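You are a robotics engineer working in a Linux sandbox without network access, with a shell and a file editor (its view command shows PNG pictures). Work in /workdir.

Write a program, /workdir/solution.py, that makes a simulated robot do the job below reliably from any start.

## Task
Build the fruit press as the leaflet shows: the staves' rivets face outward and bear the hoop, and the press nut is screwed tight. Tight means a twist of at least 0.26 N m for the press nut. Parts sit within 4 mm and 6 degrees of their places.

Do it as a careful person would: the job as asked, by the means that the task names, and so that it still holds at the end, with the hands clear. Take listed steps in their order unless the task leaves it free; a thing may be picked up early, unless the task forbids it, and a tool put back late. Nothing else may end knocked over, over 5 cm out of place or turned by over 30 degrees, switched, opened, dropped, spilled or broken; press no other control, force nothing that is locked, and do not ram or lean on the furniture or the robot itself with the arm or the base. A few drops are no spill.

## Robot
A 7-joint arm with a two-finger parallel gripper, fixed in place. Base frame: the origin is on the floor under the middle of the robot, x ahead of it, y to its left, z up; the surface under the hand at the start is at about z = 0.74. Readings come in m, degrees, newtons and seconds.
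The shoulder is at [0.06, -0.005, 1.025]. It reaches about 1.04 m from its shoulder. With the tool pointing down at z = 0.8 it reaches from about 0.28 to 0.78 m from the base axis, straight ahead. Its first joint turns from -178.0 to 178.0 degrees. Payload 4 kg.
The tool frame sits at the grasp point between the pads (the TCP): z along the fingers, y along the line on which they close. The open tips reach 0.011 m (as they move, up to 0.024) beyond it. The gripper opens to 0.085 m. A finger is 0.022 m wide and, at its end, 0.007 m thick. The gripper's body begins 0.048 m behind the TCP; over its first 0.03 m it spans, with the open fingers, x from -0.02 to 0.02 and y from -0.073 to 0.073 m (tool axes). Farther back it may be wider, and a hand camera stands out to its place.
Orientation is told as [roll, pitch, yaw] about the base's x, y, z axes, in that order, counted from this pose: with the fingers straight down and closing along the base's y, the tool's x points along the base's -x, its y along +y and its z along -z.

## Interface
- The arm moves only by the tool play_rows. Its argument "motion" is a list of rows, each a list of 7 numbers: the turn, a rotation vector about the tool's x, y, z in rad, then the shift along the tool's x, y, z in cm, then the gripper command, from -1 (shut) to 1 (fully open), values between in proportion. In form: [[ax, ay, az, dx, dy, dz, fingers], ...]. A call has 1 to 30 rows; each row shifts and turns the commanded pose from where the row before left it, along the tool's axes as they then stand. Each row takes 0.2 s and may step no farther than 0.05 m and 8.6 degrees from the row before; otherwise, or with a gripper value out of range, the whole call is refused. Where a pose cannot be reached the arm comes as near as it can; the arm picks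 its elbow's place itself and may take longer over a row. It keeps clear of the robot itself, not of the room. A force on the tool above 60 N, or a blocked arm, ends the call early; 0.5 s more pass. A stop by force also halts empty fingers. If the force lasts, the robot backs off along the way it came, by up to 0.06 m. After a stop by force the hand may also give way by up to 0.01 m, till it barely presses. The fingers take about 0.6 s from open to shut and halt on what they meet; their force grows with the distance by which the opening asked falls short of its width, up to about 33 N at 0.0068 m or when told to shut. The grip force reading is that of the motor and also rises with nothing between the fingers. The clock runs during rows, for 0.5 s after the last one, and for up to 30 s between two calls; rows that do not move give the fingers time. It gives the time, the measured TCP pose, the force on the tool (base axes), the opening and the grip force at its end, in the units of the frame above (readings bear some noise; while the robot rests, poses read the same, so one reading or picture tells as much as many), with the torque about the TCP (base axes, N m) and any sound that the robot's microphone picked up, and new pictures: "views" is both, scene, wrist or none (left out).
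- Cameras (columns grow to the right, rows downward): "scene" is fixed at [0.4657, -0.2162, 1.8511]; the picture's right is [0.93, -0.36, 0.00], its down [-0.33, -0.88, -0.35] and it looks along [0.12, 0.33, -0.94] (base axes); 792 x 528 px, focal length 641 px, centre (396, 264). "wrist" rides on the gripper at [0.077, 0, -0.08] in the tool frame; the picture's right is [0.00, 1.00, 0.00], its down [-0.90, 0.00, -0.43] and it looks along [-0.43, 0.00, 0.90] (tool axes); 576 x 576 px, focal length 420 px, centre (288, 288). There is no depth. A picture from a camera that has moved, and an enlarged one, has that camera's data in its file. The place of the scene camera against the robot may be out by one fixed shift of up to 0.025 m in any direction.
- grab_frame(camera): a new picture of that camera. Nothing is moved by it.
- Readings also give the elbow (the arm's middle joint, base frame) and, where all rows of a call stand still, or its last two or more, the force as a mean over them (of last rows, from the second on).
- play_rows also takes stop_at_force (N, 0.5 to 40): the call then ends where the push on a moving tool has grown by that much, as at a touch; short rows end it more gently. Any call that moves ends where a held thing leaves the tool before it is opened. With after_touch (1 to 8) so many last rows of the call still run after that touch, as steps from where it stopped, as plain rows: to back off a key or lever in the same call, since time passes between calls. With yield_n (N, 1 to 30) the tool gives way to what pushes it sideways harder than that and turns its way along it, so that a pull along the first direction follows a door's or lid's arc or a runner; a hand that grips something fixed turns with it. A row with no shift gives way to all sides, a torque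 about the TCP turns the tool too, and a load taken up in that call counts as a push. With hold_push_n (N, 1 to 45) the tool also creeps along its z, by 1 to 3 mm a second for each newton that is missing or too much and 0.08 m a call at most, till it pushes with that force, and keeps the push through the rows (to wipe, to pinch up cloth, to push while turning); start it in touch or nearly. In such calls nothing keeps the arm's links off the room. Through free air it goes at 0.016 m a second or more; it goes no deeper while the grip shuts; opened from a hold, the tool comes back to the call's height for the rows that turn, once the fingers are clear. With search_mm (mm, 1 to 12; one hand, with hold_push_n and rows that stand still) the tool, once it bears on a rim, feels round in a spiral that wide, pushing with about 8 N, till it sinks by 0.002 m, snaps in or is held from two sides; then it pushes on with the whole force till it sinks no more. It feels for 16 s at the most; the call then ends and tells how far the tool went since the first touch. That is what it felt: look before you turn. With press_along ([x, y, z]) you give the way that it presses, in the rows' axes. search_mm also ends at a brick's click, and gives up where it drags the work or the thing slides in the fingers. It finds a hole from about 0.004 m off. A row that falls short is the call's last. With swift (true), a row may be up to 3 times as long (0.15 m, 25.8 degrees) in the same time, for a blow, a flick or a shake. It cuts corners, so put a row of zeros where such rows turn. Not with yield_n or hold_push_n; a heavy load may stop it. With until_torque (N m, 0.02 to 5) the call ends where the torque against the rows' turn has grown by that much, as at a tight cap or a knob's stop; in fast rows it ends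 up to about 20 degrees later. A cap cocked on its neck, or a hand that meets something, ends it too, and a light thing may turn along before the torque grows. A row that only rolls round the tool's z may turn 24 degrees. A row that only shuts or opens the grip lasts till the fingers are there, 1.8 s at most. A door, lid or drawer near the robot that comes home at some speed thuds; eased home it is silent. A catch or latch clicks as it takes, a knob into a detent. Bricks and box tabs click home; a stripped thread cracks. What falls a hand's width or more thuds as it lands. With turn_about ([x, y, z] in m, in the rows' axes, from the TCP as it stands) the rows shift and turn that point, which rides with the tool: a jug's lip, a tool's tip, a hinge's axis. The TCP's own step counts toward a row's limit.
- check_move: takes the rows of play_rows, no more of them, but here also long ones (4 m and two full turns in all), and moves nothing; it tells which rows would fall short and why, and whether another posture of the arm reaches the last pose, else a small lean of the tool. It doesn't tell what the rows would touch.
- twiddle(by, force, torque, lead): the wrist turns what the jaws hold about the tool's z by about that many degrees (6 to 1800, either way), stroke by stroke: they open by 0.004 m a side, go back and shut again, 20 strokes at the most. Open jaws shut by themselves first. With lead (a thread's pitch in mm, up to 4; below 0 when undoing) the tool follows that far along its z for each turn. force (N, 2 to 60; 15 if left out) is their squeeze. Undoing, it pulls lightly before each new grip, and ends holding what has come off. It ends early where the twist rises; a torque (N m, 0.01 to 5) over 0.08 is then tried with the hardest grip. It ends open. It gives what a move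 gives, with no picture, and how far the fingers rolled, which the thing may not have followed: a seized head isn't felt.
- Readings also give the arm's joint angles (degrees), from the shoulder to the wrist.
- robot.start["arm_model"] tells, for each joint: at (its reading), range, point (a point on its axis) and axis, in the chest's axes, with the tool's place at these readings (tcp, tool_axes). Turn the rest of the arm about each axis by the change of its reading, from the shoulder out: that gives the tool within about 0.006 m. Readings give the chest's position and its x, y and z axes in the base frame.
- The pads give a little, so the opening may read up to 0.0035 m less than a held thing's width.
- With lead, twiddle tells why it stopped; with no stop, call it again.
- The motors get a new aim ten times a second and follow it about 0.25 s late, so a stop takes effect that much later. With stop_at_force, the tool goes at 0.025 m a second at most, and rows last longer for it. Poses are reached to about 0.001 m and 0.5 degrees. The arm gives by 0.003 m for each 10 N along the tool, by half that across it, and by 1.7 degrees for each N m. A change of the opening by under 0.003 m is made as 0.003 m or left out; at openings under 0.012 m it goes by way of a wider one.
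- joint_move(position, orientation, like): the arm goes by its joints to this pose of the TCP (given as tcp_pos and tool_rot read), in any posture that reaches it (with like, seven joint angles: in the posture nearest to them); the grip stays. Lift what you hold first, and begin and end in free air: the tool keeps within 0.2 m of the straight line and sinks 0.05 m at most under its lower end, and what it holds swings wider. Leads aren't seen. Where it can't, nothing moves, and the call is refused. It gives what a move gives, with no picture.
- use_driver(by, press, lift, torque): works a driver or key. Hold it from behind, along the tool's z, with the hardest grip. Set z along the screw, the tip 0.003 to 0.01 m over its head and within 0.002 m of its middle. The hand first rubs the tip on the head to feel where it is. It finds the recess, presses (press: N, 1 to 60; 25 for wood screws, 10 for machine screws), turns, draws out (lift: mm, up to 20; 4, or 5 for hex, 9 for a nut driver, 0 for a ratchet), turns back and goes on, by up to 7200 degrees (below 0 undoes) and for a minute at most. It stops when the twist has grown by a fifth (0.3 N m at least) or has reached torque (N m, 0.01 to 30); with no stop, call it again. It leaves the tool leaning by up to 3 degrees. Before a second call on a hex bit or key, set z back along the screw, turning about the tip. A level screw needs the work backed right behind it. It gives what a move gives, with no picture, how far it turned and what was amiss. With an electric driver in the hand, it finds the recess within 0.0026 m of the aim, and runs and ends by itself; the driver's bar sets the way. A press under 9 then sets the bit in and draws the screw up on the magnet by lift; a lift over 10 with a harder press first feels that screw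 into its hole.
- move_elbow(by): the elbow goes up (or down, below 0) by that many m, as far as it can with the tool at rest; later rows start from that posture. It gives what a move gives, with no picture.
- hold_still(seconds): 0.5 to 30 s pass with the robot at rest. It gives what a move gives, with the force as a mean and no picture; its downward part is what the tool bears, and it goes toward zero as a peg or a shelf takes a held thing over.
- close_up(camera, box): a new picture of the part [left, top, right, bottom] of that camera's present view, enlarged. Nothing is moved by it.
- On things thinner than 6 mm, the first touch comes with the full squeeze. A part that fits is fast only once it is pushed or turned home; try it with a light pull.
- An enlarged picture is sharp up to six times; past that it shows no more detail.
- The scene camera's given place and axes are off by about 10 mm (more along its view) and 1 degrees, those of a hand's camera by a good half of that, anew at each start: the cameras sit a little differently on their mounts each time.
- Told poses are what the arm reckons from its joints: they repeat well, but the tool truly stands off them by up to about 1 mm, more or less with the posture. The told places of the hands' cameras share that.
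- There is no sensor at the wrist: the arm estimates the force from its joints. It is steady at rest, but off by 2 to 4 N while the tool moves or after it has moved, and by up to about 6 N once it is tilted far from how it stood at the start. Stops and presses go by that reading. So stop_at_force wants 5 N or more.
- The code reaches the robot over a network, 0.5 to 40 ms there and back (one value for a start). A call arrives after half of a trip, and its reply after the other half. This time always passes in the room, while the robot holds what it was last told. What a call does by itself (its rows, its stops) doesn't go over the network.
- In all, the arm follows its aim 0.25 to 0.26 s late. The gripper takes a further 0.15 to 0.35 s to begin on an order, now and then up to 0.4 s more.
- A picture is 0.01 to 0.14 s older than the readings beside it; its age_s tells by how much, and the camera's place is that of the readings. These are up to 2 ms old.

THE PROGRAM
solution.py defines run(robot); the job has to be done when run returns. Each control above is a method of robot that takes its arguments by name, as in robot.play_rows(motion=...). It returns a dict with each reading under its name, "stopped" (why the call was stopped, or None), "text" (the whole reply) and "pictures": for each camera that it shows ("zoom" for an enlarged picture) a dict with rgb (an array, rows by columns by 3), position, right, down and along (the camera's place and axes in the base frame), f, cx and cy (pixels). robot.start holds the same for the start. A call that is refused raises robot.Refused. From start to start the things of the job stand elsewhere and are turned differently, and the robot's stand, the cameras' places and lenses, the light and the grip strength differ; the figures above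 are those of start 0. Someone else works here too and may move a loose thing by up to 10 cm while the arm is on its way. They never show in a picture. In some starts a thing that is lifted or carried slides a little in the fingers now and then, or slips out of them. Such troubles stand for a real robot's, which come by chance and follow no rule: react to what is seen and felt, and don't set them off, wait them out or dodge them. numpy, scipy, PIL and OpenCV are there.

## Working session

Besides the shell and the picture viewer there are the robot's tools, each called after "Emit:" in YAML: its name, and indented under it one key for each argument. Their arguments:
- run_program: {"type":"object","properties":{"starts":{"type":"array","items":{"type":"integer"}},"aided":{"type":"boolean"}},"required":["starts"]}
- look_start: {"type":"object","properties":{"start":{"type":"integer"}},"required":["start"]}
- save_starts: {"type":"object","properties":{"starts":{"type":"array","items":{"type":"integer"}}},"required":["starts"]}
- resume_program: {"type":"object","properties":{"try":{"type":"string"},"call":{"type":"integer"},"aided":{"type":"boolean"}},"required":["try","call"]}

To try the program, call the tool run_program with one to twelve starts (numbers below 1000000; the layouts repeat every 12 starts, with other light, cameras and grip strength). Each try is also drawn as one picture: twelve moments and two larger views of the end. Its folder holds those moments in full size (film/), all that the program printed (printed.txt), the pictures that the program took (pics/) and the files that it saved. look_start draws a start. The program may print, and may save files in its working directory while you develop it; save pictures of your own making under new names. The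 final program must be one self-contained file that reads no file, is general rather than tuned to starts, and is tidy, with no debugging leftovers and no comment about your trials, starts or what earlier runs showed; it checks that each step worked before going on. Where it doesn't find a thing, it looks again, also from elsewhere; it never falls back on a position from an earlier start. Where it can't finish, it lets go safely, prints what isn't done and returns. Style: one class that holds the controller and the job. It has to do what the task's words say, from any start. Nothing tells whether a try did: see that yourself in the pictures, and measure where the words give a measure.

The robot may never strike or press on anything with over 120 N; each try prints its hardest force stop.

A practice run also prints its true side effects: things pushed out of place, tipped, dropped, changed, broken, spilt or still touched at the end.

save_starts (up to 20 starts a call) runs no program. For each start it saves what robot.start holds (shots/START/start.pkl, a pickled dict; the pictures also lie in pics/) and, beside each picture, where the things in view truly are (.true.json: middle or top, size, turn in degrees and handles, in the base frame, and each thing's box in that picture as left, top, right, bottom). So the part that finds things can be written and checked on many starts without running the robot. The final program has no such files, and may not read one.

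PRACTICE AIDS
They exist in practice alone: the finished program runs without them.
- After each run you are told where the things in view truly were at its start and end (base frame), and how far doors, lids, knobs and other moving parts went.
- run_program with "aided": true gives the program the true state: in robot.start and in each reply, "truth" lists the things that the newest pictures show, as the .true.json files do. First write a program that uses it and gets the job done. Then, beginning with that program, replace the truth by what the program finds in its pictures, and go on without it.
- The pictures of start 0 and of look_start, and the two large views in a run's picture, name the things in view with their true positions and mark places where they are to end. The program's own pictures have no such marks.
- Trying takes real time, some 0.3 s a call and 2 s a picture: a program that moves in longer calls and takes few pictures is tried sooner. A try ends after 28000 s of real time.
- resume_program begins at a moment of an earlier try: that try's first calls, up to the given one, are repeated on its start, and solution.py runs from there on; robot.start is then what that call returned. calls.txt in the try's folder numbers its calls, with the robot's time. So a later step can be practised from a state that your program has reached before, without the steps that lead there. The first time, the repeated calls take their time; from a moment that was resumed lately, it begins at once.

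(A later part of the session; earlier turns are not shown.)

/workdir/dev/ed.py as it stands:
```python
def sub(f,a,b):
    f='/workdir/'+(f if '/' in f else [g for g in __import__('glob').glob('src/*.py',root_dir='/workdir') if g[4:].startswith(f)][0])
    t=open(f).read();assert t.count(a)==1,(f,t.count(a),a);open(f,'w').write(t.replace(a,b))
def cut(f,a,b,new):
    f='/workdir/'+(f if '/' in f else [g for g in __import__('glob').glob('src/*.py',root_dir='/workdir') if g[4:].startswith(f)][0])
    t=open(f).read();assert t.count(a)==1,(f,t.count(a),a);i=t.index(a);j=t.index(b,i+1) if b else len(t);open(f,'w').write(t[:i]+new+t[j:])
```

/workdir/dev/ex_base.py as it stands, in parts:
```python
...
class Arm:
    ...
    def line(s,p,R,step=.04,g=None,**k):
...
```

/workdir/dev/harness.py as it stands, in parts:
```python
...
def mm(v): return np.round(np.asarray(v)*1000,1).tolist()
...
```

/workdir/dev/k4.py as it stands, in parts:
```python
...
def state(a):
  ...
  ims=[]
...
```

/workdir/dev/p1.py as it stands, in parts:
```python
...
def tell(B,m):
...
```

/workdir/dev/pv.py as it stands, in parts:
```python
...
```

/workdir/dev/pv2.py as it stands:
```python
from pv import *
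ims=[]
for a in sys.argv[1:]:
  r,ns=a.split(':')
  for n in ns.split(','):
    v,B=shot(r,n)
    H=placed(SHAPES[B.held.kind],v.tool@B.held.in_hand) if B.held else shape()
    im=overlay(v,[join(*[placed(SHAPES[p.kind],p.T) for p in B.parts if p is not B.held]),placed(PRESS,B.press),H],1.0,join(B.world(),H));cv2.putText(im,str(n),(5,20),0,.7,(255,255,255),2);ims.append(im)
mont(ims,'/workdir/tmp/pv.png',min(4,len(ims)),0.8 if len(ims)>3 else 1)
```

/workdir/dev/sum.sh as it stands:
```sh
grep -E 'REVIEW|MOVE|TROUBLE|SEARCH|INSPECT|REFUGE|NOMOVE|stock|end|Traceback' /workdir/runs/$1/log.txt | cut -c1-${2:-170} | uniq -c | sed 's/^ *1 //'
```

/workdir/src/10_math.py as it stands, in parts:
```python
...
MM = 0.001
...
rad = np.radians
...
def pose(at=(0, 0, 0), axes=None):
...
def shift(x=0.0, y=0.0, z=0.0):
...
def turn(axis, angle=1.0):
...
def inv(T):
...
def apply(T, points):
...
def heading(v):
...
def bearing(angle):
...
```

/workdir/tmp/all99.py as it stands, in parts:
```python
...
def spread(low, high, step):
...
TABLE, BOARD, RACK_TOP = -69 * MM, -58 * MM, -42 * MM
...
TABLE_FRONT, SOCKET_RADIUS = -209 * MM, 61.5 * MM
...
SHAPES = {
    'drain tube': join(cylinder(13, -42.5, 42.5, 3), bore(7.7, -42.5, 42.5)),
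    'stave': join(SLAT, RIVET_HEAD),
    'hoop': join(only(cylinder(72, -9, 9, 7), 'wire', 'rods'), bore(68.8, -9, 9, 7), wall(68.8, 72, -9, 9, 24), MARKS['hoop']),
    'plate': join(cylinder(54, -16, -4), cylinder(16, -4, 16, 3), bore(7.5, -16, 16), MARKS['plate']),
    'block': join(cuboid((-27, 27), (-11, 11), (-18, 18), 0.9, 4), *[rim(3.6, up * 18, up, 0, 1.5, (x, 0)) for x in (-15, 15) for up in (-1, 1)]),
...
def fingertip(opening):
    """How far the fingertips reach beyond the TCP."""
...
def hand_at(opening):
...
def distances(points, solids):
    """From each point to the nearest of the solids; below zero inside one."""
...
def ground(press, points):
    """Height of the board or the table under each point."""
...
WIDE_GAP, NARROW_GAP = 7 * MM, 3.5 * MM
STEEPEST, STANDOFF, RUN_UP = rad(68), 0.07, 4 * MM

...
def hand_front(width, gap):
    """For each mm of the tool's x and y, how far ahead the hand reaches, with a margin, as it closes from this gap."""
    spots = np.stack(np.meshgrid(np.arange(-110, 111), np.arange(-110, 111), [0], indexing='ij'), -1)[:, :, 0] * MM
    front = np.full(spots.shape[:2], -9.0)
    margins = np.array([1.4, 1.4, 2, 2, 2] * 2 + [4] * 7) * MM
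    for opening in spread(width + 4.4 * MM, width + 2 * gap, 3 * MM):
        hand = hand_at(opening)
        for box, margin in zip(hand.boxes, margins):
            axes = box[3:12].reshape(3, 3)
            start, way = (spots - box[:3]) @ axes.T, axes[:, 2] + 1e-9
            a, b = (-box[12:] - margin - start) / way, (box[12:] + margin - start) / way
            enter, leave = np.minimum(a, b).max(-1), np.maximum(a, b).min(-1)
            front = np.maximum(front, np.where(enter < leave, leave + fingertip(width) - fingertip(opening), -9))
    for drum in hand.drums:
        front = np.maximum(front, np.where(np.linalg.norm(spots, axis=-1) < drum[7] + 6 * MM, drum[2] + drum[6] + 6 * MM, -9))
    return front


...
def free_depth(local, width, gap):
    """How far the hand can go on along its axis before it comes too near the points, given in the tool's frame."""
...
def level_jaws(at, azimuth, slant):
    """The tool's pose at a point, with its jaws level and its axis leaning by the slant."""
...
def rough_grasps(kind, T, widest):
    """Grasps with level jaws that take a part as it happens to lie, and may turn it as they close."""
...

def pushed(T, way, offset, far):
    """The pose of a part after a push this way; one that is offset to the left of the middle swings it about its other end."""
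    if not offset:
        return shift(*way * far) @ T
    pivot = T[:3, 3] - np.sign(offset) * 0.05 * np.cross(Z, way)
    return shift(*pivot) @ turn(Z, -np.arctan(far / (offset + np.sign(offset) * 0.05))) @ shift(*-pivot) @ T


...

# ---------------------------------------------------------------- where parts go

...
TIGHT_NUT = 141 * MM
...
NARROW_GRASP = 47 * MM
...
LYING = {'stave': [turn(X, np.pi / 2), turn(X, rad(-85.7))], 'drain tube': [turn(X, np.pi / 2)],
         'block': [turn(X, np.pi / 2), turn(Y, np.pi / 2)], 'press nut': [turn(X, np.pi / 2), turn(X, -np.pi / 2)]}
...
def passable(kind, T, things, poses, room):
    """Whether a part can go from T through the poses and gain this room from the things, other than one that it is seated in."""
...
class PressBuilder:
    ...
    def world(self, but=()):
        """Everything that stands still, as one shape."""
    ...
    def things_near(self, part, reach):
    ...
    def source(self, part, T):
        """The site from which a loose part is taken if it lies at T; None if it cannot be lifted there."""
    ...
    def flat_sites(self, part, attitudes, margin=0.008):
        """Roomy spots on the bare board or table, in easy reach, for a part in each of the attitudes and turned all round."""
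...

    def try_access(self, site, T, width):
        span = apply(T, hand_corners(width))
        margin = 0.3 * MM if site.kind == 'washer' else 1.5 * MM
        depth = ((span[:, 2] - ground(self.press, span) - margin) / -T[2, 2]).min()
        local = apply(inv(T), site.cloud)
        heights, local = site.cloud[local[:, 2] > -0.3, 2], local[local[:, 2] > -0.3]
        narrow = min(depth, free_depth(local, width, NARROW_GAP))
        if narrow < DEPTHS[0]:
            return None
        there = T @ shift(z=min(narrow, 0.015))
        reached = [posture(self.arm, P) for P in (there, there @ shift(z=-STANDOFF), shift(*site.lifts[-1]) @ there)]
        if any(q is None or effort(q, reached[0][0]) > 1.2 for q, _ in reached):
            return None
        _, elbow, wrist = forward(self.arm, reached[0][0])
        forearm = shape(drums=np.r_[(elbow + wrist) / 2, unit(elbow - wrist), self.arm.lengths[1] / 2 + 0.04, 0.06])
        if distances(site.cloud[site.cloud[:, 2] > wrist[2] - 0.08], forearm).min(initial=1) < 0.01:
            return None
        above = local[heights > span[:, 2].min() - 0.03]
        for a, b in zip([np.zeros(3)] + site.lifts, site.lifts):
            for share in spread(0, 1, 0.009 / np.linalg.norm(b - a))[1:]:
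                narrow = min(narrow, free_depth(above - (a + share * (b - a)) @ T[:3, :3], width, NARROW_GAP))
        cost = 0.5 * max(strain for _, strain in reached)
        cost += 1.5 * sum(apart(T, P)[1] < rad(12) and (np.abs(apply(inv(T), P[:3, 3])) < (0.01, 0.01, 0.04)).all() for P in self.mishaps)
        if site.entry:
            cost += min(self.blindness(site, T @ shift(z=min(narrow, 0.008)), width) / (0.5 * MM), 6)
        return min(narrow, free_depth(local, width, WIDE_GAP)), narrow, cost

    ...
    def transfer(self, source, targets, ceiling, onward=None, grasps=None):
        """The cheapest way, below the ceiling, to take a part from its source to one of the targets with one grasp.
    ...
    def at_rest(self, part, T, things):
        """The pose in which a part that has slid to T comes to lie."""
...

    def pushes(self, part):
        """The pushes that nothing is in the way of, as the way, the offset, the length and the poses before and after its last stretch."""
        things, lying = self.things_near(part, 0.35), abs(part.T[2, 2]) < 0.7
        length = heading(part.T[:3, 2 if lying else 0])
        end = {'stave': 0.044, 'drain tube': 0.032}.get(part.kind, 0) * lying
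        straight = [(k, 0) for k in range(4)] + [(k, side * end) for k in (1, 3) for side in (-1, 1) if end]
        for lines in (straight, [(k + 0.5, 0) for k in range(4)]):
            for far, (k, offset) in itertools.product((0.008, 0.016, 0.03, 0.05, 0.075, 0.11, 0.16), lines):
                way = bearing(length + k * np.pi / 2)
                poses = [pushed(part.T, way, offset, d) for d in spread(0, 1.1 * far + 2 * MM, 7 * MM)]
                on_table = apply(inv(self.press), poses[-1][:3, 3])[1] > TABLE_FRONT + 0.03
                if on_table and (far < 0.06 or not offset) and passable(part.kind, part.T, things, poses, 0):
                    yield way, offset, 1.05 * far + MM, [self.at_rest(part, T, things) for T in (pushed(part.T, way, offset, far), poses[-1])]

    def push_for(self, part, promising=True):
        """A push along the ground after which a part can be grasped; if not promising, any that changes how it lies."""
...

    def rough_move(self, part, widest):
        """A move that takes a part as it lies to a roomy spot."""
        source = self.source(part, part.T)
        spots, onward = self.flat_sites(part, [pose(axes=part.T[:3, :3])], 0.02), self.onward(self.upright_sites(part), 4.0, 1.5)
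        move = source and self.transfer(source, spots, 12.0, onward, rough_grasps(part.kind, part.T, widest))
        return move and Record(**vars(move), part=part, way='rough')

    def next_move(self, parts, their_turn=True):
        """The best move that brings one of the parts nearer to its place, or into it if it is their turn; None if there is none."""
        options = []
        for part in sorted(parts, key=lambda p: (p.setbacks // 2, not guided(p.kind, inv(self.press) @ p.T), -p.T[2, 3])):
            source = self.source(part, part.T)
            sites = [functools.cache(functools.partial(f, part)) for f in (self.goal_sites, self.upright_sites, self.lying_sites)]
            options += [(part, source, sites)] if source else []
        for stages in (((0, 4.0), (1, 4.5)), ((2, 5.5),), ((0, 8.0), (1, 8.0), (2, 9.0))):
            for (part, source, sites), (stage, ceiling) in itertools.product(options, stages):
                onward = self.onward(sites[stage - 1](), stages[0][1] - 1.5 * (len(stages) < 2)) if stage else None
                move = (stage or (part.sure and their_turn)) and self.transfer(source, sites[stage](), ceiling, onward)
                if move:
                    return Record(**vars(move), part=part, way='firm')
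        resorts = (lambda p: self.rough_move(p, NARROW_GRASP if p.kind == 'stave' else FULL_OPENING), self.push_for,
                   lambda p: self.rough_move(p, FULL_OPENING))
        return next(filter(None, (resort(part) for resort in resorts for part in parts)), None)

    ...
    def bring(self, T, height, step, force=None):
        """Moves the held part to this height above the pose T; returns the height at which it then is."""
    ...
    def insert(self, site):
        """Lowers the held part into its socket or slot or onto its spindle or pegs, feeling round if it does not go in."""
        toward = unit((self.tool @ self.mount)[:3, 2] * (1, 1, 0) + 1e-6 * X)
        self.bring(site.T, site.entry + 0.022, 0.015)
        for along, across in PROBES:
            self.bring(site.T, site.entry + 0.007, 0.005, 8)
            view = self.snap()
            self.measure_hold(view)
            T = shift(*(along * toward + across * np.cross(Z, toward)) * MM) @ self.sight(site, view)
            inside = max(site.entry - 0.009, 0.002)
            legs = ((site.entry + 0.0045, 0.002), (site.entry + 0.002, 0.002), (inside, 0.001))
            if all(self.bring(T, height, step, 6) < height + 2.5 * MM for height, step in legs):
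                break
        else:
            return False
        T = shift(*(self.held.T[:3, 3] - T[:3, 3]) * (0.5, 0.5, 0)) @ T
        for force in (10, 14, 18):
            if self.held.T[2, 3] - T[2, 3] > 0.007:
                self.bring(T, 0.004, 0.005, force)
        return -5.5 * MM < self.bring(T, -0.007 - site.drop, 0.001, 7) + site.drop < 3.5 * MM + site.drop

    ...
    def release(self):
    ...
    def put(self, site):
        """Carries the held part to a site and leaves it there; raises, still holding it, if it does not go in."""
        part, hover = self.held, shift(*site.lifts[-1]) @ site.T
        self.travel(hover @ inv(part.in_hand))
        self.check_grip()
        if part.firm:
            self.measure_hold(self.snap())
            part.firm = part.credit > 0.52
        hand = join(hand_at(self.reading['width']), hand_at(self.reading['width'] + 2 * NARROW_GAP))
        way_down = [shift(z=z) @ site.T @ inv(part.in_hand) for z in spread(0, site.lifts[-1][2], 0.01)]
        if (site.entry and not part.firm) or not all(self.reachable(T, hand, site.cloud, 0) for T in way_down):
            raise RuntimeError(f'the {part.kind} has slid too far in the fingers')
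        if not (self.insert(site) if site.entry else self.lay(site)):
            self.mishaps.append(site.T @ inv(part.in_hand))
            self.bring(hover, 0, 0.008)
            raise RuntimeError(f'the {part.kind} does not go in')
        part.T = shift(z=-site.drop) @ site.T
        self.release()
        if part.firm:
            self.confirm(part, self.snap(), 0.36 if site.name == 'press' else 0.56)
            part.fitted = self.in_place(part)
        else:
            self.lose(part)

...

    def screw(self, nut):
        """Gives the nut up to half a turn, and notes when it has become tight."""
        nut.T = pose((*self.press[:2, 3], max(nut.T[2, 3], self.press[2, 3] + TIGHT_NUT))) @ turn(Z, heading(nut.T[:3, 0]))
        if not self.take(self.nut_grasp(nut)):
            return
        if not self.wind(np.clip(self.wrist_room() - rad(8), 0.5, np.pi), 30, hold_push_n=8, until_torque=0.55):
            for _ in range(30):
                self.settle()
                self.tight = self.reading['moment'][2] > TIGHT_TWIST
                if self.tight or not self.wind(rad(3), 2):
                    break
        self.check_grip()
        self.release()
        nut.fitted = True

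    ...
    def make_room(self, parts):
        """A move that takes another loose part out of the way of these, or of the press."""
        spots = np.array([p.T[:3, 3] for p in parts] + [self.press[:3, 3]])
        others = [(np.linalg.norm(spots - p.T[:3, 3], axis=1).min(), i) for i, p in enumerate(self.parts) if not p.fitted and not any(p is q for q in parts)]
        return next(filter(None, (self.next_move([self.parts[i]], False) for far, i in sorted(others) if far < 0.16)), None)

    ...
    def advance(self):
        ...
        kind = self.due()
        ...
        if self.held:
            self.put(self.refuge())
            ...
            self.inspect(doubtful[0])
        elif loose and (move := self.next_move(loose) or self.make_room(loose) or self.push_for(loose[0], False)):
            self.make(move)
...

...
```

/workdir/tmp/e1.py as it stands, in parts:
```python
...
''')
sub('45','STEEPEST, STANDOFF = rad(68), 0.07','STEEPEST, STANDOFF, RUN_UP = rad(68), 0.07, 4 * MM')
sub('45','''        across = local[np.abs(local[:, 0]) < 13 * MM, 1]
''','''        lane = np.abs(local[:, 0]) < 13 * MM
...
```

View /workdir/tmp/pv.png

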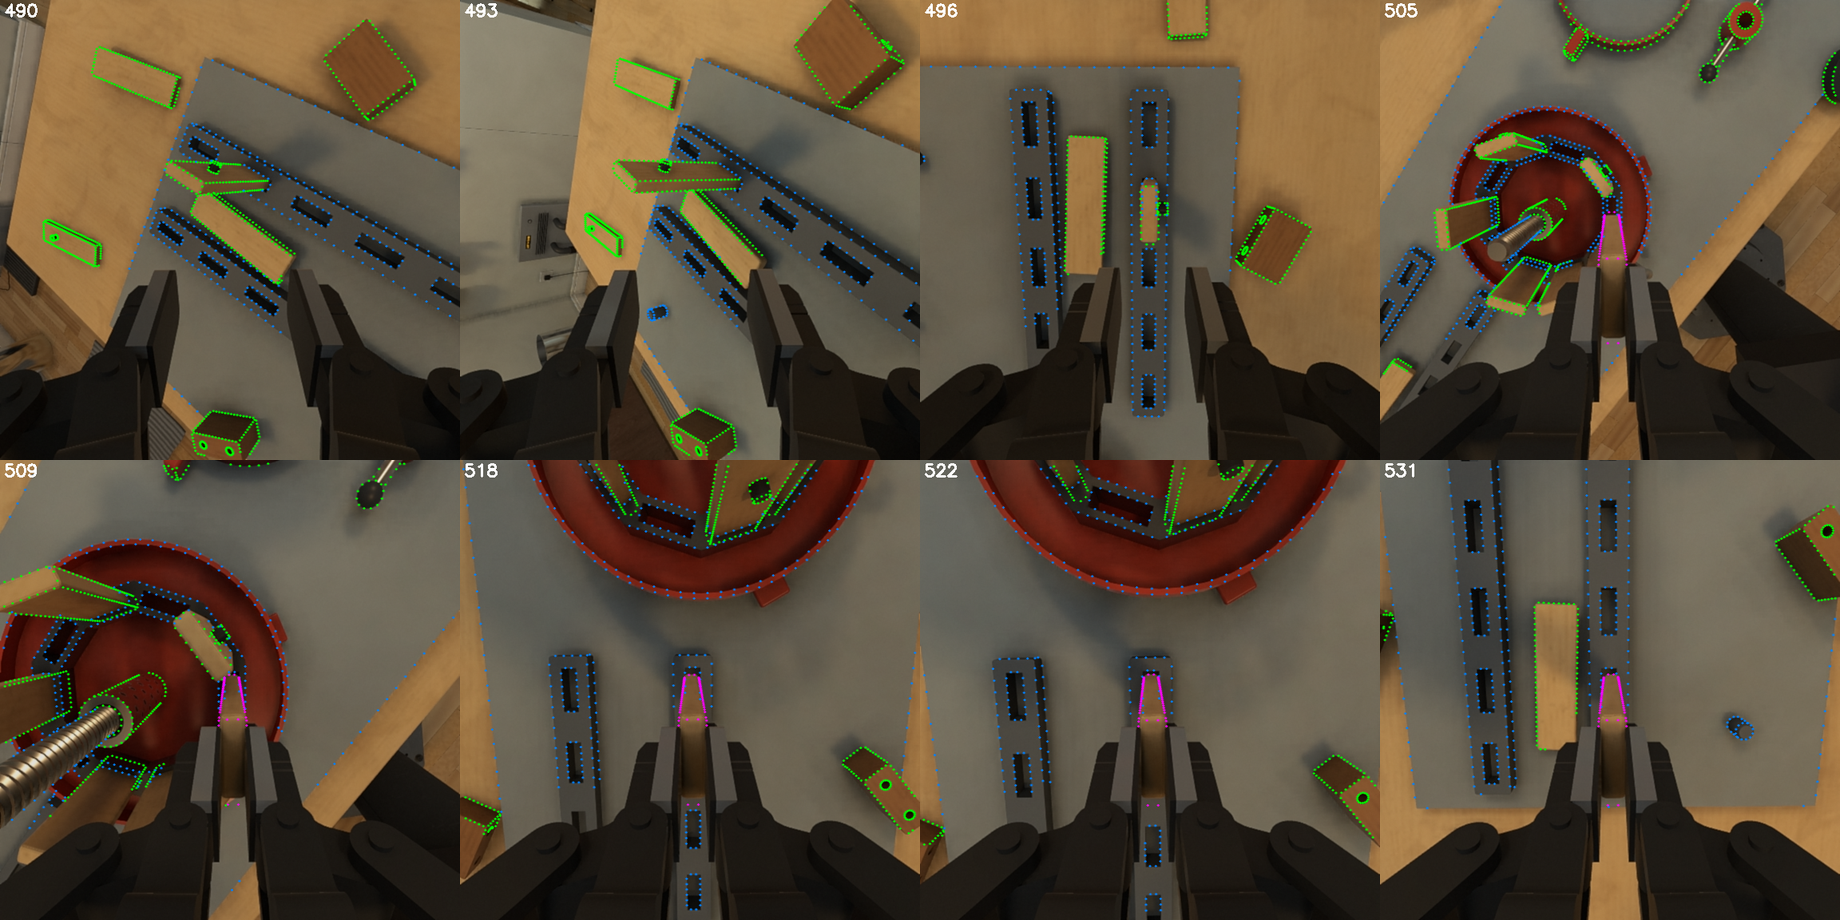

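```bash
cd /workdir; for s in 24 25 28 34 30; do echo "== $s"; grep -E -B9 'TROUBLE.*(did not close|slipped|not where)' runs/023_start$s/log.txt | grep -vE 'CHECK|r2  t' | cut -c1-132 | sed -E 's/ t[0-9.]+ / /; s/ Mz[-0-9.]+//' ; done | head -120
```

```text
== 24
   #132 r13  F[0.6, 0.1, -1.3] w43.9 z0.8619  
  p134 confirm stave credit 0.82 [2.1, 2.1, 0.7] [0.1, 0.2, -0.1] [ 0. -5. -5.  0.]
   #136 r5 stop_a=8 F[2.6, 1.2, 0.2] w43.9 z0.8031  
   #137 r5 stop_a=6 F[1.8, 1.3, 0.8] w43.9 z0.7955  
   #138 r1  F[1.6, 1.0, 0.7] w0.0 z0.7951  
   #139 r1  F[1.7, 1.0, 0.8] w43.6 z0.7951  
   #140 r3  F[0.9, 0.6, 0.0] w43.6 z0.8144  
TROUBLE 141 RuntimeError('the fingers did not close on the stave as they should')
--
  bring 30.0 -> [-0.1, 0.2, 0.2] [-0.3, -0.3, 28.9]
   #485 r5 stop_a=8 F[1.3, 1.4, 2.0] w30.1 z0.7734  
  bring 6.0 -> [-0.1, 0.2, -0.4] [0.6, 0.1, 6.3]
   #486 r9 stop_a=5 F[1.6, 1.6, 0.7] w30.1 z0.7681 stopped in row 7: the force on the tool changed by as much as was a
  bring -7.0 -> [0.1, -0.3, 0.2] [0.5, 0.1, 0.9]
   #487 r1  F[1.7, 1.6, 0.9] w39.2 z0.7681  
   #488 r3  F[-0.4, 1.9, -1.0] w39.2 z0.7851  
  p491 confirm stave credit 0.48 [0.0, 0.0, 0.0] [0.0, 0.0, 0.0] [ 0. -5. -5.  0.]
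TROUBLE 491 RuntimeError('the stave is not where it was')
== 25
  bring -7.0 -> [-0.1, -0.0, -0.1] [-0.4, -0.3, 0.5]
   #777 r1  F[0.9, 2.0, 2.8] w18.0 z0.9089  
   #778 r3  F[0.0, -0.5, -0.3] w18.0 z0.9285  
  p781 confirm stave credit 0.59 [-0.1, -0.1, 0.0] [-0.1, 0.1, 0.0] [ 2.5 -5.  -5.  -2.6]
MOVE stave>flat firm c1.6 w30 g7 l5/4 sure False to [-200.0, -80.0, -46.1] from [-341.1, 158.7, -48.8]
   #782 r12  F[-0.1, -0.1, -0.6] w43.9 z0.8493  
  p784 confirm stave credit 0.24 [0.0, 0.0, 0.0] [0.0, 0.0, 0.0] [ 0. -5. -5.  0.]
TROUBLE 784 RuntimeError('the stave is not where it was')
--
   #918 r21  F[0.1, -1.4, 0.4] w60.4 z0.8234  
  p920 confirm stave credit 0.44 [0.3, 0.3, 0.0] [0.2, 0.2, -0.0] [ 0.  -2.9 -1.5  0. ]
   #921 r3  F[1.0, -0.5, 0.4] w60.4 z0.7938  
   #922 r5 stop_a=8 F[0.5, -0.8, 0.8] w60.4 z0.7804  
   #923 r5 stop_a=6 F[1.2, -1.0, 0.2] w60.4 z0.775  
   #924 r1  F[1.3, -0.9, 0.7] w0.0 z0.7758  
   #925 r1  F[1.4, -0.8, 0.6] w60.0 z0.7757  
   #926 r3  F[2.8, -0.6, -0.7] w60.0 z0.7885  
TROUBLE 927 RuntimeError('the fingers did not close on the stave as they should')
--
   #962 r3  F[0.5, -0.3, 1.1] w62.8 z0.8018  
  p965 confirm block credit 0.84 [0.1, -0.0, 0.1] [-0.0, -0.4, 0.0] 
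NOMOVE ['stave'] 15
MOVE push [-0.0, -36.5, 0.0] l0 from [-443.9, -16.8, -52.3]
   #966 r11  F[-0.1, -0.6, 0.5] w0.0 z0.8467  
  p968 confirm stave credit 0.28 [0.0, 0.0, 0.0] [0.0, 0.0, 0.0] [ 0. -5. -5.  0.]
TROUBLE 968 RuntimeError('the stave is not where it was')
== 28
   #601 r10  F[0.6, -0.9, 0.5] w44.0 z0.8496  
  p603 confirm stave credit 0.49 [0.2, -0.1, 0.0] [-0.2, 0.1, -0.6] [ 5.  0.  0. -5.]
   #604 r3  F[1.6, -1.7, 0.0] w44.0 z0.8092  
   #605 r5 stop_a=8 F[-0.1, -2.4, 0.9] w44.0 z0.7895  
   #606 r5 stop_a=6 F[-0.2, -1.2, -0.4] w44.0 z0.7814  
   #607 r1  F[-1.1, -2.0, 2.1] w20.0 z0.7822  
   #608 r1  F[-1.0, -1.0, 0.1] w44.4 z0.781  
   #609 r3  F[-1.4, -1.6, 1.2] w44.4 z0.8011  
TROUBLE 610 RuntimeError('the fingers did not close on the stave as they should')
== 34
   #384 r24  F[0.9, -2.3, 0.3] w44.0 z0.8433  
  p386 confirm stave credit 0.88 [-0.0, 0.0, 0.0] [-0.5, -0.1, -0.0] [ 0. -5. -5.  0.]
   #387 r3  F[0.5, -1.9, 0.8] w44.0 z0.8074  
   #388 r5 stop_a=8 F[0.0, -3.6, 0.6] w44.0 z0.787  
   #389 r5 stop_a=6 F[0.2, -2.3, 1.0] w44.0 z0.7809  
   #390 r1  F[0.0, -3.2, 0.4] w30.0 z0.7807  
   #391 r4 stop_a=20 F[0.9, -2.8, -1.6] w30.0 z0.7923  
   #392 r4  F[0.3, -3.2, -1.1] w28.1 z0.8292  
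   #393 r17  F[0.8, -3.1, -0.3] w0.0 z0.8368 stopped in row 1: the held thing left the tool; the commanded pose is  
TROUBLE 393 RuntimeError('the stave has slipped out of the fingers')
--
   #742 r15  F[-0.1, -2.8, -0.7] w44.0 z0.8429  
  p744 confirm stave credit 0.88 [-0.0, 0.0, 0.0] [-0.0, -0.0, -0.0] [ 0. -5. -5.  0.]
   #746 r5 stop_a=8 F[0.8, -1.8, 0.5] w44.0 z0.788  
   #747 r5 stop_a=6 F[1.6, -2.4, -0.4] w44.0 z0.7796  
   #748 r1  F[1.5, -2.3, -0.4] w30.0 z0.7798  
   #749 r4 stop_a=20 F[0.5, -2.9, -2.0] w30.0 z0.792  
   #750 r3  F[-0.4, -1.9, -1.8] w30.0 z0.825  
   #751 r18  F[-0.8, -1.4, 0.0] w16.6 z0.9031 stopped in row 6: the held thing left the tool; the commanded pose is  
TROUBLE 751 RuntimeError('the stave has slipped out of the fingers')
--
   #911 r18  F[-0.7, 0.5, 0.4] w46.2 z0.8511  
  p913 confirm plate credit 0.87 [0.0, -0.0, 0.0] [0.1, -0.1, 0.1] 
   #915 r5 stop_a=8 F[-1.8, 0.7, 0.7] w46.2 z0.799  
   #916 r5 stop_a=6 F[-0.5, 1.0, 1.0] w46.2 z0.7928  
   #917 r1  F[-0.6, 1.1, 1.0] w0.0 z0.7928  
   #918 r1  F[-0.6, 1.1, 1.1] w45.5 z0.7928  
   #919 r3  F[0.1, 1.2, -0.6] w45.5 z0.8095  
TROUBLE 920 RuntimeError('the fingers did not close on the plate as they should')
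== 30
MOVE stave>rack firm c2.8 w30 g7 l26/60 sure False to [-273.0, 95.0, -3.0] from [-520.0, -79.2, -60.2]
   #894 r25  F[-1.0, 0.3, -0.7] w44.0 z0.8311  
  p896 confirm stave credit 0.74 [0.0, 0.1, -0.1] [0.2, -0.1, -0.1] [ 0. -5. -5.  0.]
   #897 r3  F[-0.3, 0.4, -0.6] w44.0 z0.7938  
   #898 r5 stop_a=8 F[-0.9, 0.5, -1.5] w43.5 z0.7744  
   #899 r4 stop_a=6 F[-1.0, 0.7, -0.7] w43.5 z0.7675  
   #900 r1  F[-1.1, 0.8, -0.7] w30.0 z0.7674  
   #901 r4 stop_a=20 F[-0.7, 1.4, -2.3] w30.0 z0.7795  
   #902 r3  F[-1.0, 1.1, -2.5] w0.0 z0.8125 stopped in row 3: the held thing left the tool; the commanded pose is  
TROUBLE 902 RuntimeError('the stave has slipped out of the fingers')
--
MOVE plate>press firm c1.1 w32 g7 l23/30 sure True to [-0.0, 0.0, 79.0] from [472.2, -100.3, -46.1]
   #1020 r25  F[1.0, 1.1, -0.6] w46.4 z0.8508  
  p1022 confirm plate credit 0.82 [0.1, -0.0, -0.1] [0.1, -0.1, -0.1] 
   #1023 r3  F[-0.2, 0.2, -0.3] w46.4 z0.8139  
   #1024 r5 stop_a=8 F[0.5, 1.6, 1.0] w46.4 z0.7939  
   #1025 r5 stop_a=6 F[-0.1, 0.4, 0.8] w46.4 z0.7869  
   #1026 r1  F[0.4, 0.8, 0.8] w32.1 z0.7867  
   #1027 r4 stop_a=20 F[-0.3, 0.5, -0.3] w0.0 z0.8055 stopped in row 4: the held thing left the tool; the commanded p
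TROUBLE 1027 RuntimeError('the plate has slipped out of the fingers')
```

```bash
cd /workdir/dev; cat ../src/10_math.py | sed -n 1,83p; cat > e3.py <<'EOF'
from ed import *
sub('45',"for opening in spread(width + 4.4 * MM, width + 2 * gap, 3 * MM):","for opening in spread(width + 4.4 * MM, width + 2 * gap, 3 * MM) if gap else [width]:")
cut('45','def pushed(T, way, offset, far):','# ---------------------------------------------------------------- where parts go','''def push_lines(kind, T):
    """The ways to push a part along the ground: the spot on its side, the way into that side, and the way of the push."""
    skin = apply(T, SHAPES[kind].cloud) - T[:3, 3]
    length = heading(T[:3, 2 if abs(T[2, 2]) < 0.7 else 0])
    for side, share in itertools.product(length + np.arange(4) * np.pi / 2, (0, 0.45, -0.45, 0.85, -0.85)):
        depths, offsets = skin @ bearing(side), skin @ bearing(side + np.pi / 2)
        miss = np.abs(offsets - share * np.abs(offsets).max())
        lane = miss < miss.min() + 4 * MM
        face = skin[lane & (depths < depths[lane].min() + 4 * MM)]
        for angle in rad([0, 30, -30]):
            yield T[:3, 3] + np.r_[face[:, :2].mean(0), face[:, 2].max()], bearing(side), bearing(side + angle)


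def sliding(kind, T, spot, inward, way, things):
    """The poses of a pushed part, one for each step, till it jams among the things or turns off the fingertip."""
    left, turned, P = np.cross(Z, way), 0.0, T
    lever = (spot - T[:3, 3]) * (1, 1, 0)
    lever -= left * np.clip(lever @ left, -6 * MM, 6 * MM)
    drag = 0.8 * np.linalg.norm((SHAPES[kind].cloud @ T[:2, :3].T), axis=1).max()
    while apply(turn(Z, turned), inward) @ way > np.cos(rad(45)):
        arm = apply(turn(Z, turned), lever)
        spins = np.cross(arm, way)[2] * PUSH_STEP / (drag ** 2 + arm @ arm) + rad([0, 1, -1, 2.5, -2.5, 4, -4])
        tip = P[:3, 3] + arm
        options = ((spin, shift(*tip + way * PUSH_STEP) @ turn(Z, spin) @ shift(*-tip) @ P) for spin in spins)
        spin, P = next(((spin, Q) for spin, Q in options if passable(kind, T, things, [Q], 0)), (0, None))
        if P is None:
            return
        turned += spin
        yield P


def pushing_poses(kind, T, spot, way):
    """Poses, the better ones first, from which the shut fingertips can push a part below the spot, with a short run-up."""
    skin = apply(T, SHAPES[kind].cloud)
    heights = (min(spot[2] - 7 * MM, skin[:, 2].min() + 8 * MM), spot[2] - 3 * MM)
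    for oblique, height, slant, k in itertools.product((0, 0.5), heights, rad([0, 20, -20, 40, -40, 55, -55]), range(4)):
        tool = level_jaws((*spot[:2], height), heading(way) + (k + oblique) * np.pi / 2, slant)
        tool, back = tool @ shift(11 * MM * np.sign(tool[2, 0].round(3)), 0, -fingertip(0)), 0.01
        while back < 0.035 and (gap := distances(apply(inv(tool), skin + back * way), hand_at(0)).min()) < RUN_UP:
            back += RUN_UP - gap + 0.3 * MM
        if back < 0.035 and tool[:3, 2] @ way > -0.45:
            yield shift(*-back * way) @ tool


def free_slide(tool, way, cloud):
    """How far the shut hand can go this way from a pose, with room to draw back anywhere along it."""
    local, gone = apply(inv(tool), cloud[np.linalg.norm(cloud - tool[:3, 3] - 0.08 * way, axis=1) < 0.25]), 0.0
    while gone < 0.2 and free_depth(local - gone * way @ tool[:3, :3], 0.0, 0.0) >= 0:
        gone += PUSH_STEP
    return gone - PUSH_STEP


''')
sub('45',"STEEPEST, STANDOFF, RUN_UP = rad(68), 0.07, 4 * MM","STEEPEST, STANDOFF = rad(68), 0.07\nRUN_UP, PUSH_STEP = 3 * MM, 6 * MM")
sub('55','''    def try_access(self, site, T, width):''','''    def try_access(self, site, T, width, gap=NARROW_GAP):''')
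sub('55',"narrow = min(depth, free_depth(local, width, NARROW_GAP))","narrow = min(depth, free_depth(local, width, gap))")
sub('55',"@ T[:3, :3], width, NARROW_GAP))","@ T[:3, :3], width, gap))")
cut('55','    def pushes(self, part):','    def rough_move(self','''    def crowding(self, part, cloud):
        """A function that tells how hemmed in, or how far off, the part would be at a pose."""
        trees = {level: [cKDTree(cloud[cloud[:, 2] > self.press[2, 3] + level + above, :2]) for above in (3 * MM, 25 * MM)] for level in (TABLE, BOARD)}

        def cost(T):
            points = apply(T, SHAPES[part.kind].cloud[::7])[:, :2]
            low, tall = trees[BOARD if ground(self.press, T[:3, 3]) > self.press[2, 3] + TABLE + MM else TABLE]
            near = np.exp(-low.query(points)[0] / 0.012) + np.exp(-tall.query(points)[0] / 0.03)
            return near.mean() + max(np.hypot(*T[:2, 3]) - 0.68, 0) / 0.2
        return cost

    def pushes(self, part):
        """The pushes that the hand has room for, with how much freer each leaves the part, the best first."""
        things, cloud, options = self.things_near(part, 0.35), self.world([part]).cloud, []
        crowding, chance = self.crowding(part, cloud), np.random.default_rng(part.moves)
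        for spot, inward, way in push_lines(part.kind, part.T):
            poses = list(itertools.islice(sliding(part.kind, part.T, spot, inward, way, things), 24))
            for count in (n for n in (2, 3, 5, 8, 12, 17, 24) if n <= len(poses)):
                after = self.at_rest(part, poses[count - 1], things)
                if apply(inv(self.press), after[:3, 3])[1] > min(TABLE_FRONT + 0.04, apply(inv(self.press), part.T[:3, 3])[1] - 3 * MM):
                    top = min(spot[2], apply(after @ inv(part.T), spot)[2])
                    options.append(Record(gain=crowding(part.T) - crowding(after) - 0.7 * count * PUSH_STEP, line=(*spot[:2], round(top, 3), *way),
                                          slide=way * (count * PUSH_STEP + RUN_UP), after=after))

        @functools.cache
        def tools(line):
            way = np.array(line[3:])
            return [(tool, free_slide(tool, way, cloud)) for tool in pushing_poses(part.kind, part.T, line[:3], way)]

        for push in sorted(options, key=lambda push: chance.uniform(0, 0.03 * part.moves) - push.gain):
            site = self.site(part.kind, part.T, cloud, 'push', lifts=[push.slide])
            for tool in (tool for tool, room in tools(push.line) if room >= np.linalg.norm(push.slide)):
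                _, depth, cost = self.try_access(site, tool, 0.0, 0.0) or (-1, -1, np.inf)
                if depth >= 0 and cost < 1.5:
                    yield Record(**vars(push), part=part, grasp=inv(part.T) @ tool, way='push')
                    break

    def freeing_push(self, part):
        """A push along the ground after which a part can be grasped."""
        spots = self.flat_sites(part, LYING['stave'] if part.kind == 'stave' else [pose(axes=part.T[:3, :3])])
        for push in itertools.islice(self.pushes(part), 10):
            site = push.gain > 0 and self.source(part, push.after)
            if site and (self.transfer(site, spots, 4.5) or self.transfer(site, spots, 4.0, grasps=rough_grasps(part.kind, push.after, NARROW_GRASP))):
                return push
        return None

''')
sub('55',"self.push_for,\n","self.freeing_push,\n")
sub('70',"self.push_for(loose[0], False)","next(self.pushes(loose[0]), None)")
sub('70',"if not p.fitted and not any(p is q for q in parts)]","if not p.fitted and p.moves < 3 and not any(p is q for q in parts)]")
sub('60',"        return -5.5 * MM < self.bring(T, -0.007 - site.drop, 0.001, 7) + site.drop < 3.5 * MM + site.drop",
"""        slack = np.clip(site.entry - 7 * MM, 3.5 * MM, 9 * MM)
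        return -5.5 * MM < self.bring(T, -0.007 - site.drop, 0.001, 7) + site.drop < slack + site.drop""")
sub('60','''    def screw(self, nut):
        """Gives the nut up to half a turn, and notes when it has become tight."""
        nut.T = pose((*self.press[:2, 3], max(nut.T[2, 3], self.press[2, 3] + TIGHT_NUT))) @ turn(Z, heading(nut.T[:3, 0]))
''','''    def on_thread(self, T):
        """The nearest pose that the nut can have on the spindle."""
        return pose((*self.press[:2, 3], max(T[2, 3], self.press[2, 3] + TIGHT_NUT))) @ turn(Z, heading(T[:3, 0]))

    def screw(self, nut):
        """Gives the nut up to half a turn, and notes when it has become tight."""
        nut.T = self.on_thread(nut.T)
''')
sub('60',"        self.release()\n        nut.fitted = True","        self.release()\n        nut.T, nut.fitted = self.on_thread(nut.T), True")
EOF
python3 e3.py; cat > k3.py <<'EOF'
from k4 import *
for a in sys.argv[1:]:
    B=state(a);print(a)
    for _ in range(5):
        p=[p for p in B.parts if p.kind=='stave' and not p.fitted][0];p.moves=_
        t=time.time();m=B.next_move([p]);f=bool(m);m=m or next(B.pushes(p),None);print(mm(apply(inv(B.press),p.T[:3,3])),(B.press[:3,:3].T@p.T[:3,2]).round(2),f,m and tell(B,m),m and mm(m.grasp[:3,3]),round(getattr(m,'gain',0),2),round(time.time()-t),flush=True)
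        if not m or m.way!='push':break
        p.T=m.after
EOF
export OMP_NUM_THREADS=1 OPENBLAS_NUM_THREADS=1; python3 k3.py 023_start24:1171 022_start13:1447 022_start13:1475 > ../tmp/o1 2>&1 & python3 k3.py 023_start35:1206 023_start35:787 023_start35:$(grep -B1 -m1 'MOVE push' ../runs/023_start35/log.txt | head -1 | cut -d' ' -f2) > ../tmp/o2 2>&1; wait; cat ../tmp/o1 ../tmp/o2
```

```text
import functools
import heapq
import itertools
from types import SimpleNamespace as Record

import cv2
import numpy as np
from scipy.spatial import cKDTree
from scipy.spatial.transform import Rotation

MM = 0.001
X, Y, Z = np.eye(3)
rad = np.radians


# ---------------------------------------------------------------- poses (4 x 4 matrices)

def unit(v):
    v = np.asarray(v, float)
    return v / np.maximum(np.linalg.norm(v, axis=-1, keepdims=True), 1e-12)


def pose(at=(0, 0, 0), axes=None):
    T = np.eye(4)
    T[:3, 3] = at
    if axes is not None:
        T[:3, :3] = axes
    return T


def shift(x=0.0, y=0.0, z=0.0):
    return pose((x, y, z))


def turn(axis, angle=1.0):
    return pose(axes=cv2.Rodrigues(np.asarray(axis, float) * angle)[0])


def frame(at, z, x):
    """The pose with this z axis whose x axis is as near to x as can be."""
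    z = unit(z)
    y = unit(np.cross(z, x))
    return pose(at, np.column_stack([np.cross(y, z), y, z]))


def inv(T):
    return pose(-T[:3, :3].T @ T[:3, 3], T[:3, :3].T)


def apply(T, points):
    return np.asarray(points) @ T[:3, :3].T + T[:3, 3]


def rotvec(R):
    return Rotation.from_matrix(R[:3, :3]).as_rotvec()


def nudged(T, twist):
    """T turned about its own origin by twist[:3] and shifted by twist[3:], both in the outer frame."""
    return pose(T[:3, 3] + twist[3:], turn(twist[:3])[:3, :3] @ T[:3, :3])


def apart(A, B):
    """Distance and angle between two poses."""
    return np.linalg.norm(A[:3, 3] - B[:3, 3]), np.linalg.norm(rotvec(A[:3, :3].T @ B[:3, :3]))


def heading(v):
    return np.arctan2(v[1], v[0])


def bearing(angle):
    return np.array([np.cos(angle), np.sin(angle), 0.0])


def lean(v):
    """Angle between a unit vector and the upward vertical."""
    return np.arccos(np.clip(v[2], -1, 1))


def dot(a, b):
    return np.einsum('...i,...i->...', a, b)

023_start24:1171
[-313.4, 129.4, -48.6] [0.99 0.1  0.08] True push [-69.  30.   0.] l20 [18.6, -20.2, 71.8] 0.12 13
[-380.6, 147.0, -49.1] [0.95 0.31 0.07] True stave>rack c3.2 w30 g7 l26/60 [-0.0, -19.0, 10.9] 0 1
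022_start13:1447
[-80.8, 177.0, -57.3] [1.   0.02 0.01] True push [-66.  36.   0.] l20 [29.2, -17.5, 70.4] 0.26 5
[-146.0, 200.1, -60.1] [0.97 0.24 0.07] True stave>flat c2.1 w30 g7 l19/19 [-0.0, -18.3, 10.1] 0 4
022_start13:1475
[-81.0, 179.5, -60.7] [1.   0.   0.08] True push [-65.  37.   0.] l20 [17.9, -26.4, 67.7] 0.24 4
[-146.0, 204.0, -60.1] [0.97 0.21 0.07] True stave>flat c2.5 w30 g7 l34/34 [-0.0, -19.0, 4.1] 0 4
023_start35:1206
[-75.8, 37.0, -50.8] [0.39 0.92 0.  ] False push [-4. 33.  0.] l55 [7.3, 20.1, -75.9] 0.17 45
[-70.9, 61.6, -53.5] [ 0.56  0.83 -0.  ] False push [ 3. 51.  0.] l55 [4.0, 21.0, -75.4] 0.7 22
[-56.6, 101.5, -53.5] [ 0.75  0.66 -0.  ] True push [16. 48. -0.] l40 [-9.5, 23.7, -73.1] 0.52 6
[-33.7, 140.7, -53.5] [ 0.86  0.51 -0.  ] True stave>flat c2.2 w30 g7 l0/0 [0.0, 21.9, 30.0] 0 3
023_start35:787
[-91.3, 1.0, -48.3] [-0.31 -0.95  0.06] False push [-10.  50.   0.] l20 [-15.7, -19.1, 75.8] 0.18 25
[-88.4, 43.3, -49.1] [-0.55 -0.83  0.07] True push [ 4. 75.  0.] l55 [-8.8, -16.4, 77.3] 0.95 6
[-73.5, 111.1, -49.1] [-0.71 -0.7   0.07] True stave>flat ROUGH c4.5 w46 g7 l0/0 [0.0, -18.9, -28.6] 0 4
023_start35:759
[-99.3, 4.2, -48.5] [ 0.26  0.96 -0.07] True push [ 39. 142.  -0.] l40 [13.2, 15.4, -72.5] 1.09 5
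[-56.8, 141.4, -53.5] [ 0.35  0.94 -0.  ] True stave>flat c2.0 w30 g7 l0/0 [0.0, 21.9, 0.0] 0 4
```

```bash
cd /workdir; sh dev/sum.sh 023_start25 170 | sed -n '28,62p'; cd dev; python3 pv2.py 023_start25:784,920,968 023_start24:491
```

```text
INSPECT [ 0.  -5.  -5.  -0.4] [-273.2, 5.6, -3.0]
MOVE stave>press firm c1.4 w9 g7 l15/15 sure True to [36.1, -49.8, 33.0] from [-272.9, 5.8, -3.0]
MOVE stave>press firm c3.9 w30 g7 l45/45 sure True to [-58.5, 19.0, 33.0] from [-199.7, -79.5, -53.6]
MOVE stave>flat firm c5.1 w30 g7 l36/26 sure False to [-200.0, -80.0, -46.1] from [-341.1, 159.4, -46.9]
MOVE stave>flat firm c2.5 w30 g7 l5/4 sure False to [-200.0, -80.0, -46.1] from [-340.7, 159.0, -48.8]
MOVE stave>rack firm c2.7 w30 g7 l26/60 sure False to [-385.0, 95.0, -3.0] from [-200.3, -79.6, -49.1]
INSPECT [ 0. -5. -5.  0.] [-385.2, 95.2, -3.0]
MOVE stave>rack firm c1.7 w9 g7 l15/15 sure False to [-273.0, 5.0, -3.0] from [-385.2, 95.0, -3.0]
INSPECT [ 0. -5. -5.  0.] [-273.2, 5.1, -3.0]
MOVE stave>press firm c1.5 w9 g7 l15/15 sure True to [-36.1, -49.8, 33.0] from [-272.9, 5.3, -3.0]
MOVE stave>flat firm c1.6 w30 g7 l5/4 sure False to [-200.0, -80.0, -46.1] from [-341.1, 158.7, -48.8]
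TROUBLE 784 RuntimeError('the stave is not where it was')
SEARCH stave 0 [-341.1, 158.7, -48.8]
  stock s802 6 views; new [('stave', 0.45, [-442, 28, -50], 0, 0)] lacking {}
MOVE stave>flat firm c1.7 w30 g7 l15/19 sure False to [-200.0, -80.0, -46.1] from [-426.3, 148.7, -53.4]
MOVE stave>rack firm c2.7 w30 g7 l26/60 sure False to [-385.0, 95.0, -3.0] from [-200.7, -80.2, -49.2]
INSPECT [ 0. -5. -5.  0.] [-385.2, 95.0, -3.1]
MOVE stave>rack firm c1.8 w9 g7 l15/15 sure False to [-273.0, 5.0, -3.0] from [-385.1, 95.1, -3.0]
INSPECT [ 0.  -5.  -5.  -0.1] [-272.9, 5.2, -3.0]
MOVE stave>press firm c1.5 w9 g7 l15/15 sure True to [58.5, 19.0, 33.0] from [-272.5, 5.7, -3.0]
MOVE stave>flat rough c5.6 w46 g7 l50/50 sure False to [-520.0, -20.0, -51.8] from [-442.0, 27.8, -49.7]
TROUBLE 927 RuntimeError('the fingers did not close on the stave as they should')
SEARCH stave 0 [-442.1, 28.1, -49.7]
  stock s945 6 views; new [('stave', 0.38, [-444, -17, -52], 0, 0)] lacking {}
NOMOVE ['stave'] 16
MOVE block>flat firm c0.8 w54 g7 l12/0 sure True to [-180.0, -80.0, -37.0] from [-458.0, -95.5, -45.3]
NOMOVE ['stave'] 15
MOVE push [-0.0, -36.5, 0.0] l0 from [-443.9, -16.8, -52.3]
TROUBLE 968 RuntimeError('the stave is not where it was')
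SEARCH stave 0 [-443.9, -16.8, -52.3]
  stock s986 6 views; new [] lacking {'stave': 1}
SEARCH stave 1 [-443.9, -16.8, -52.3]
  stock s1013 9 views; new [] lacking {'stave': 1}
SEARCH stave 2 [-443.9, -16.8, -52.3]
  stock s1080 22 views; new [('stave', 0.57, [-82, 176, -57], 0, 0)] lacking {}
```

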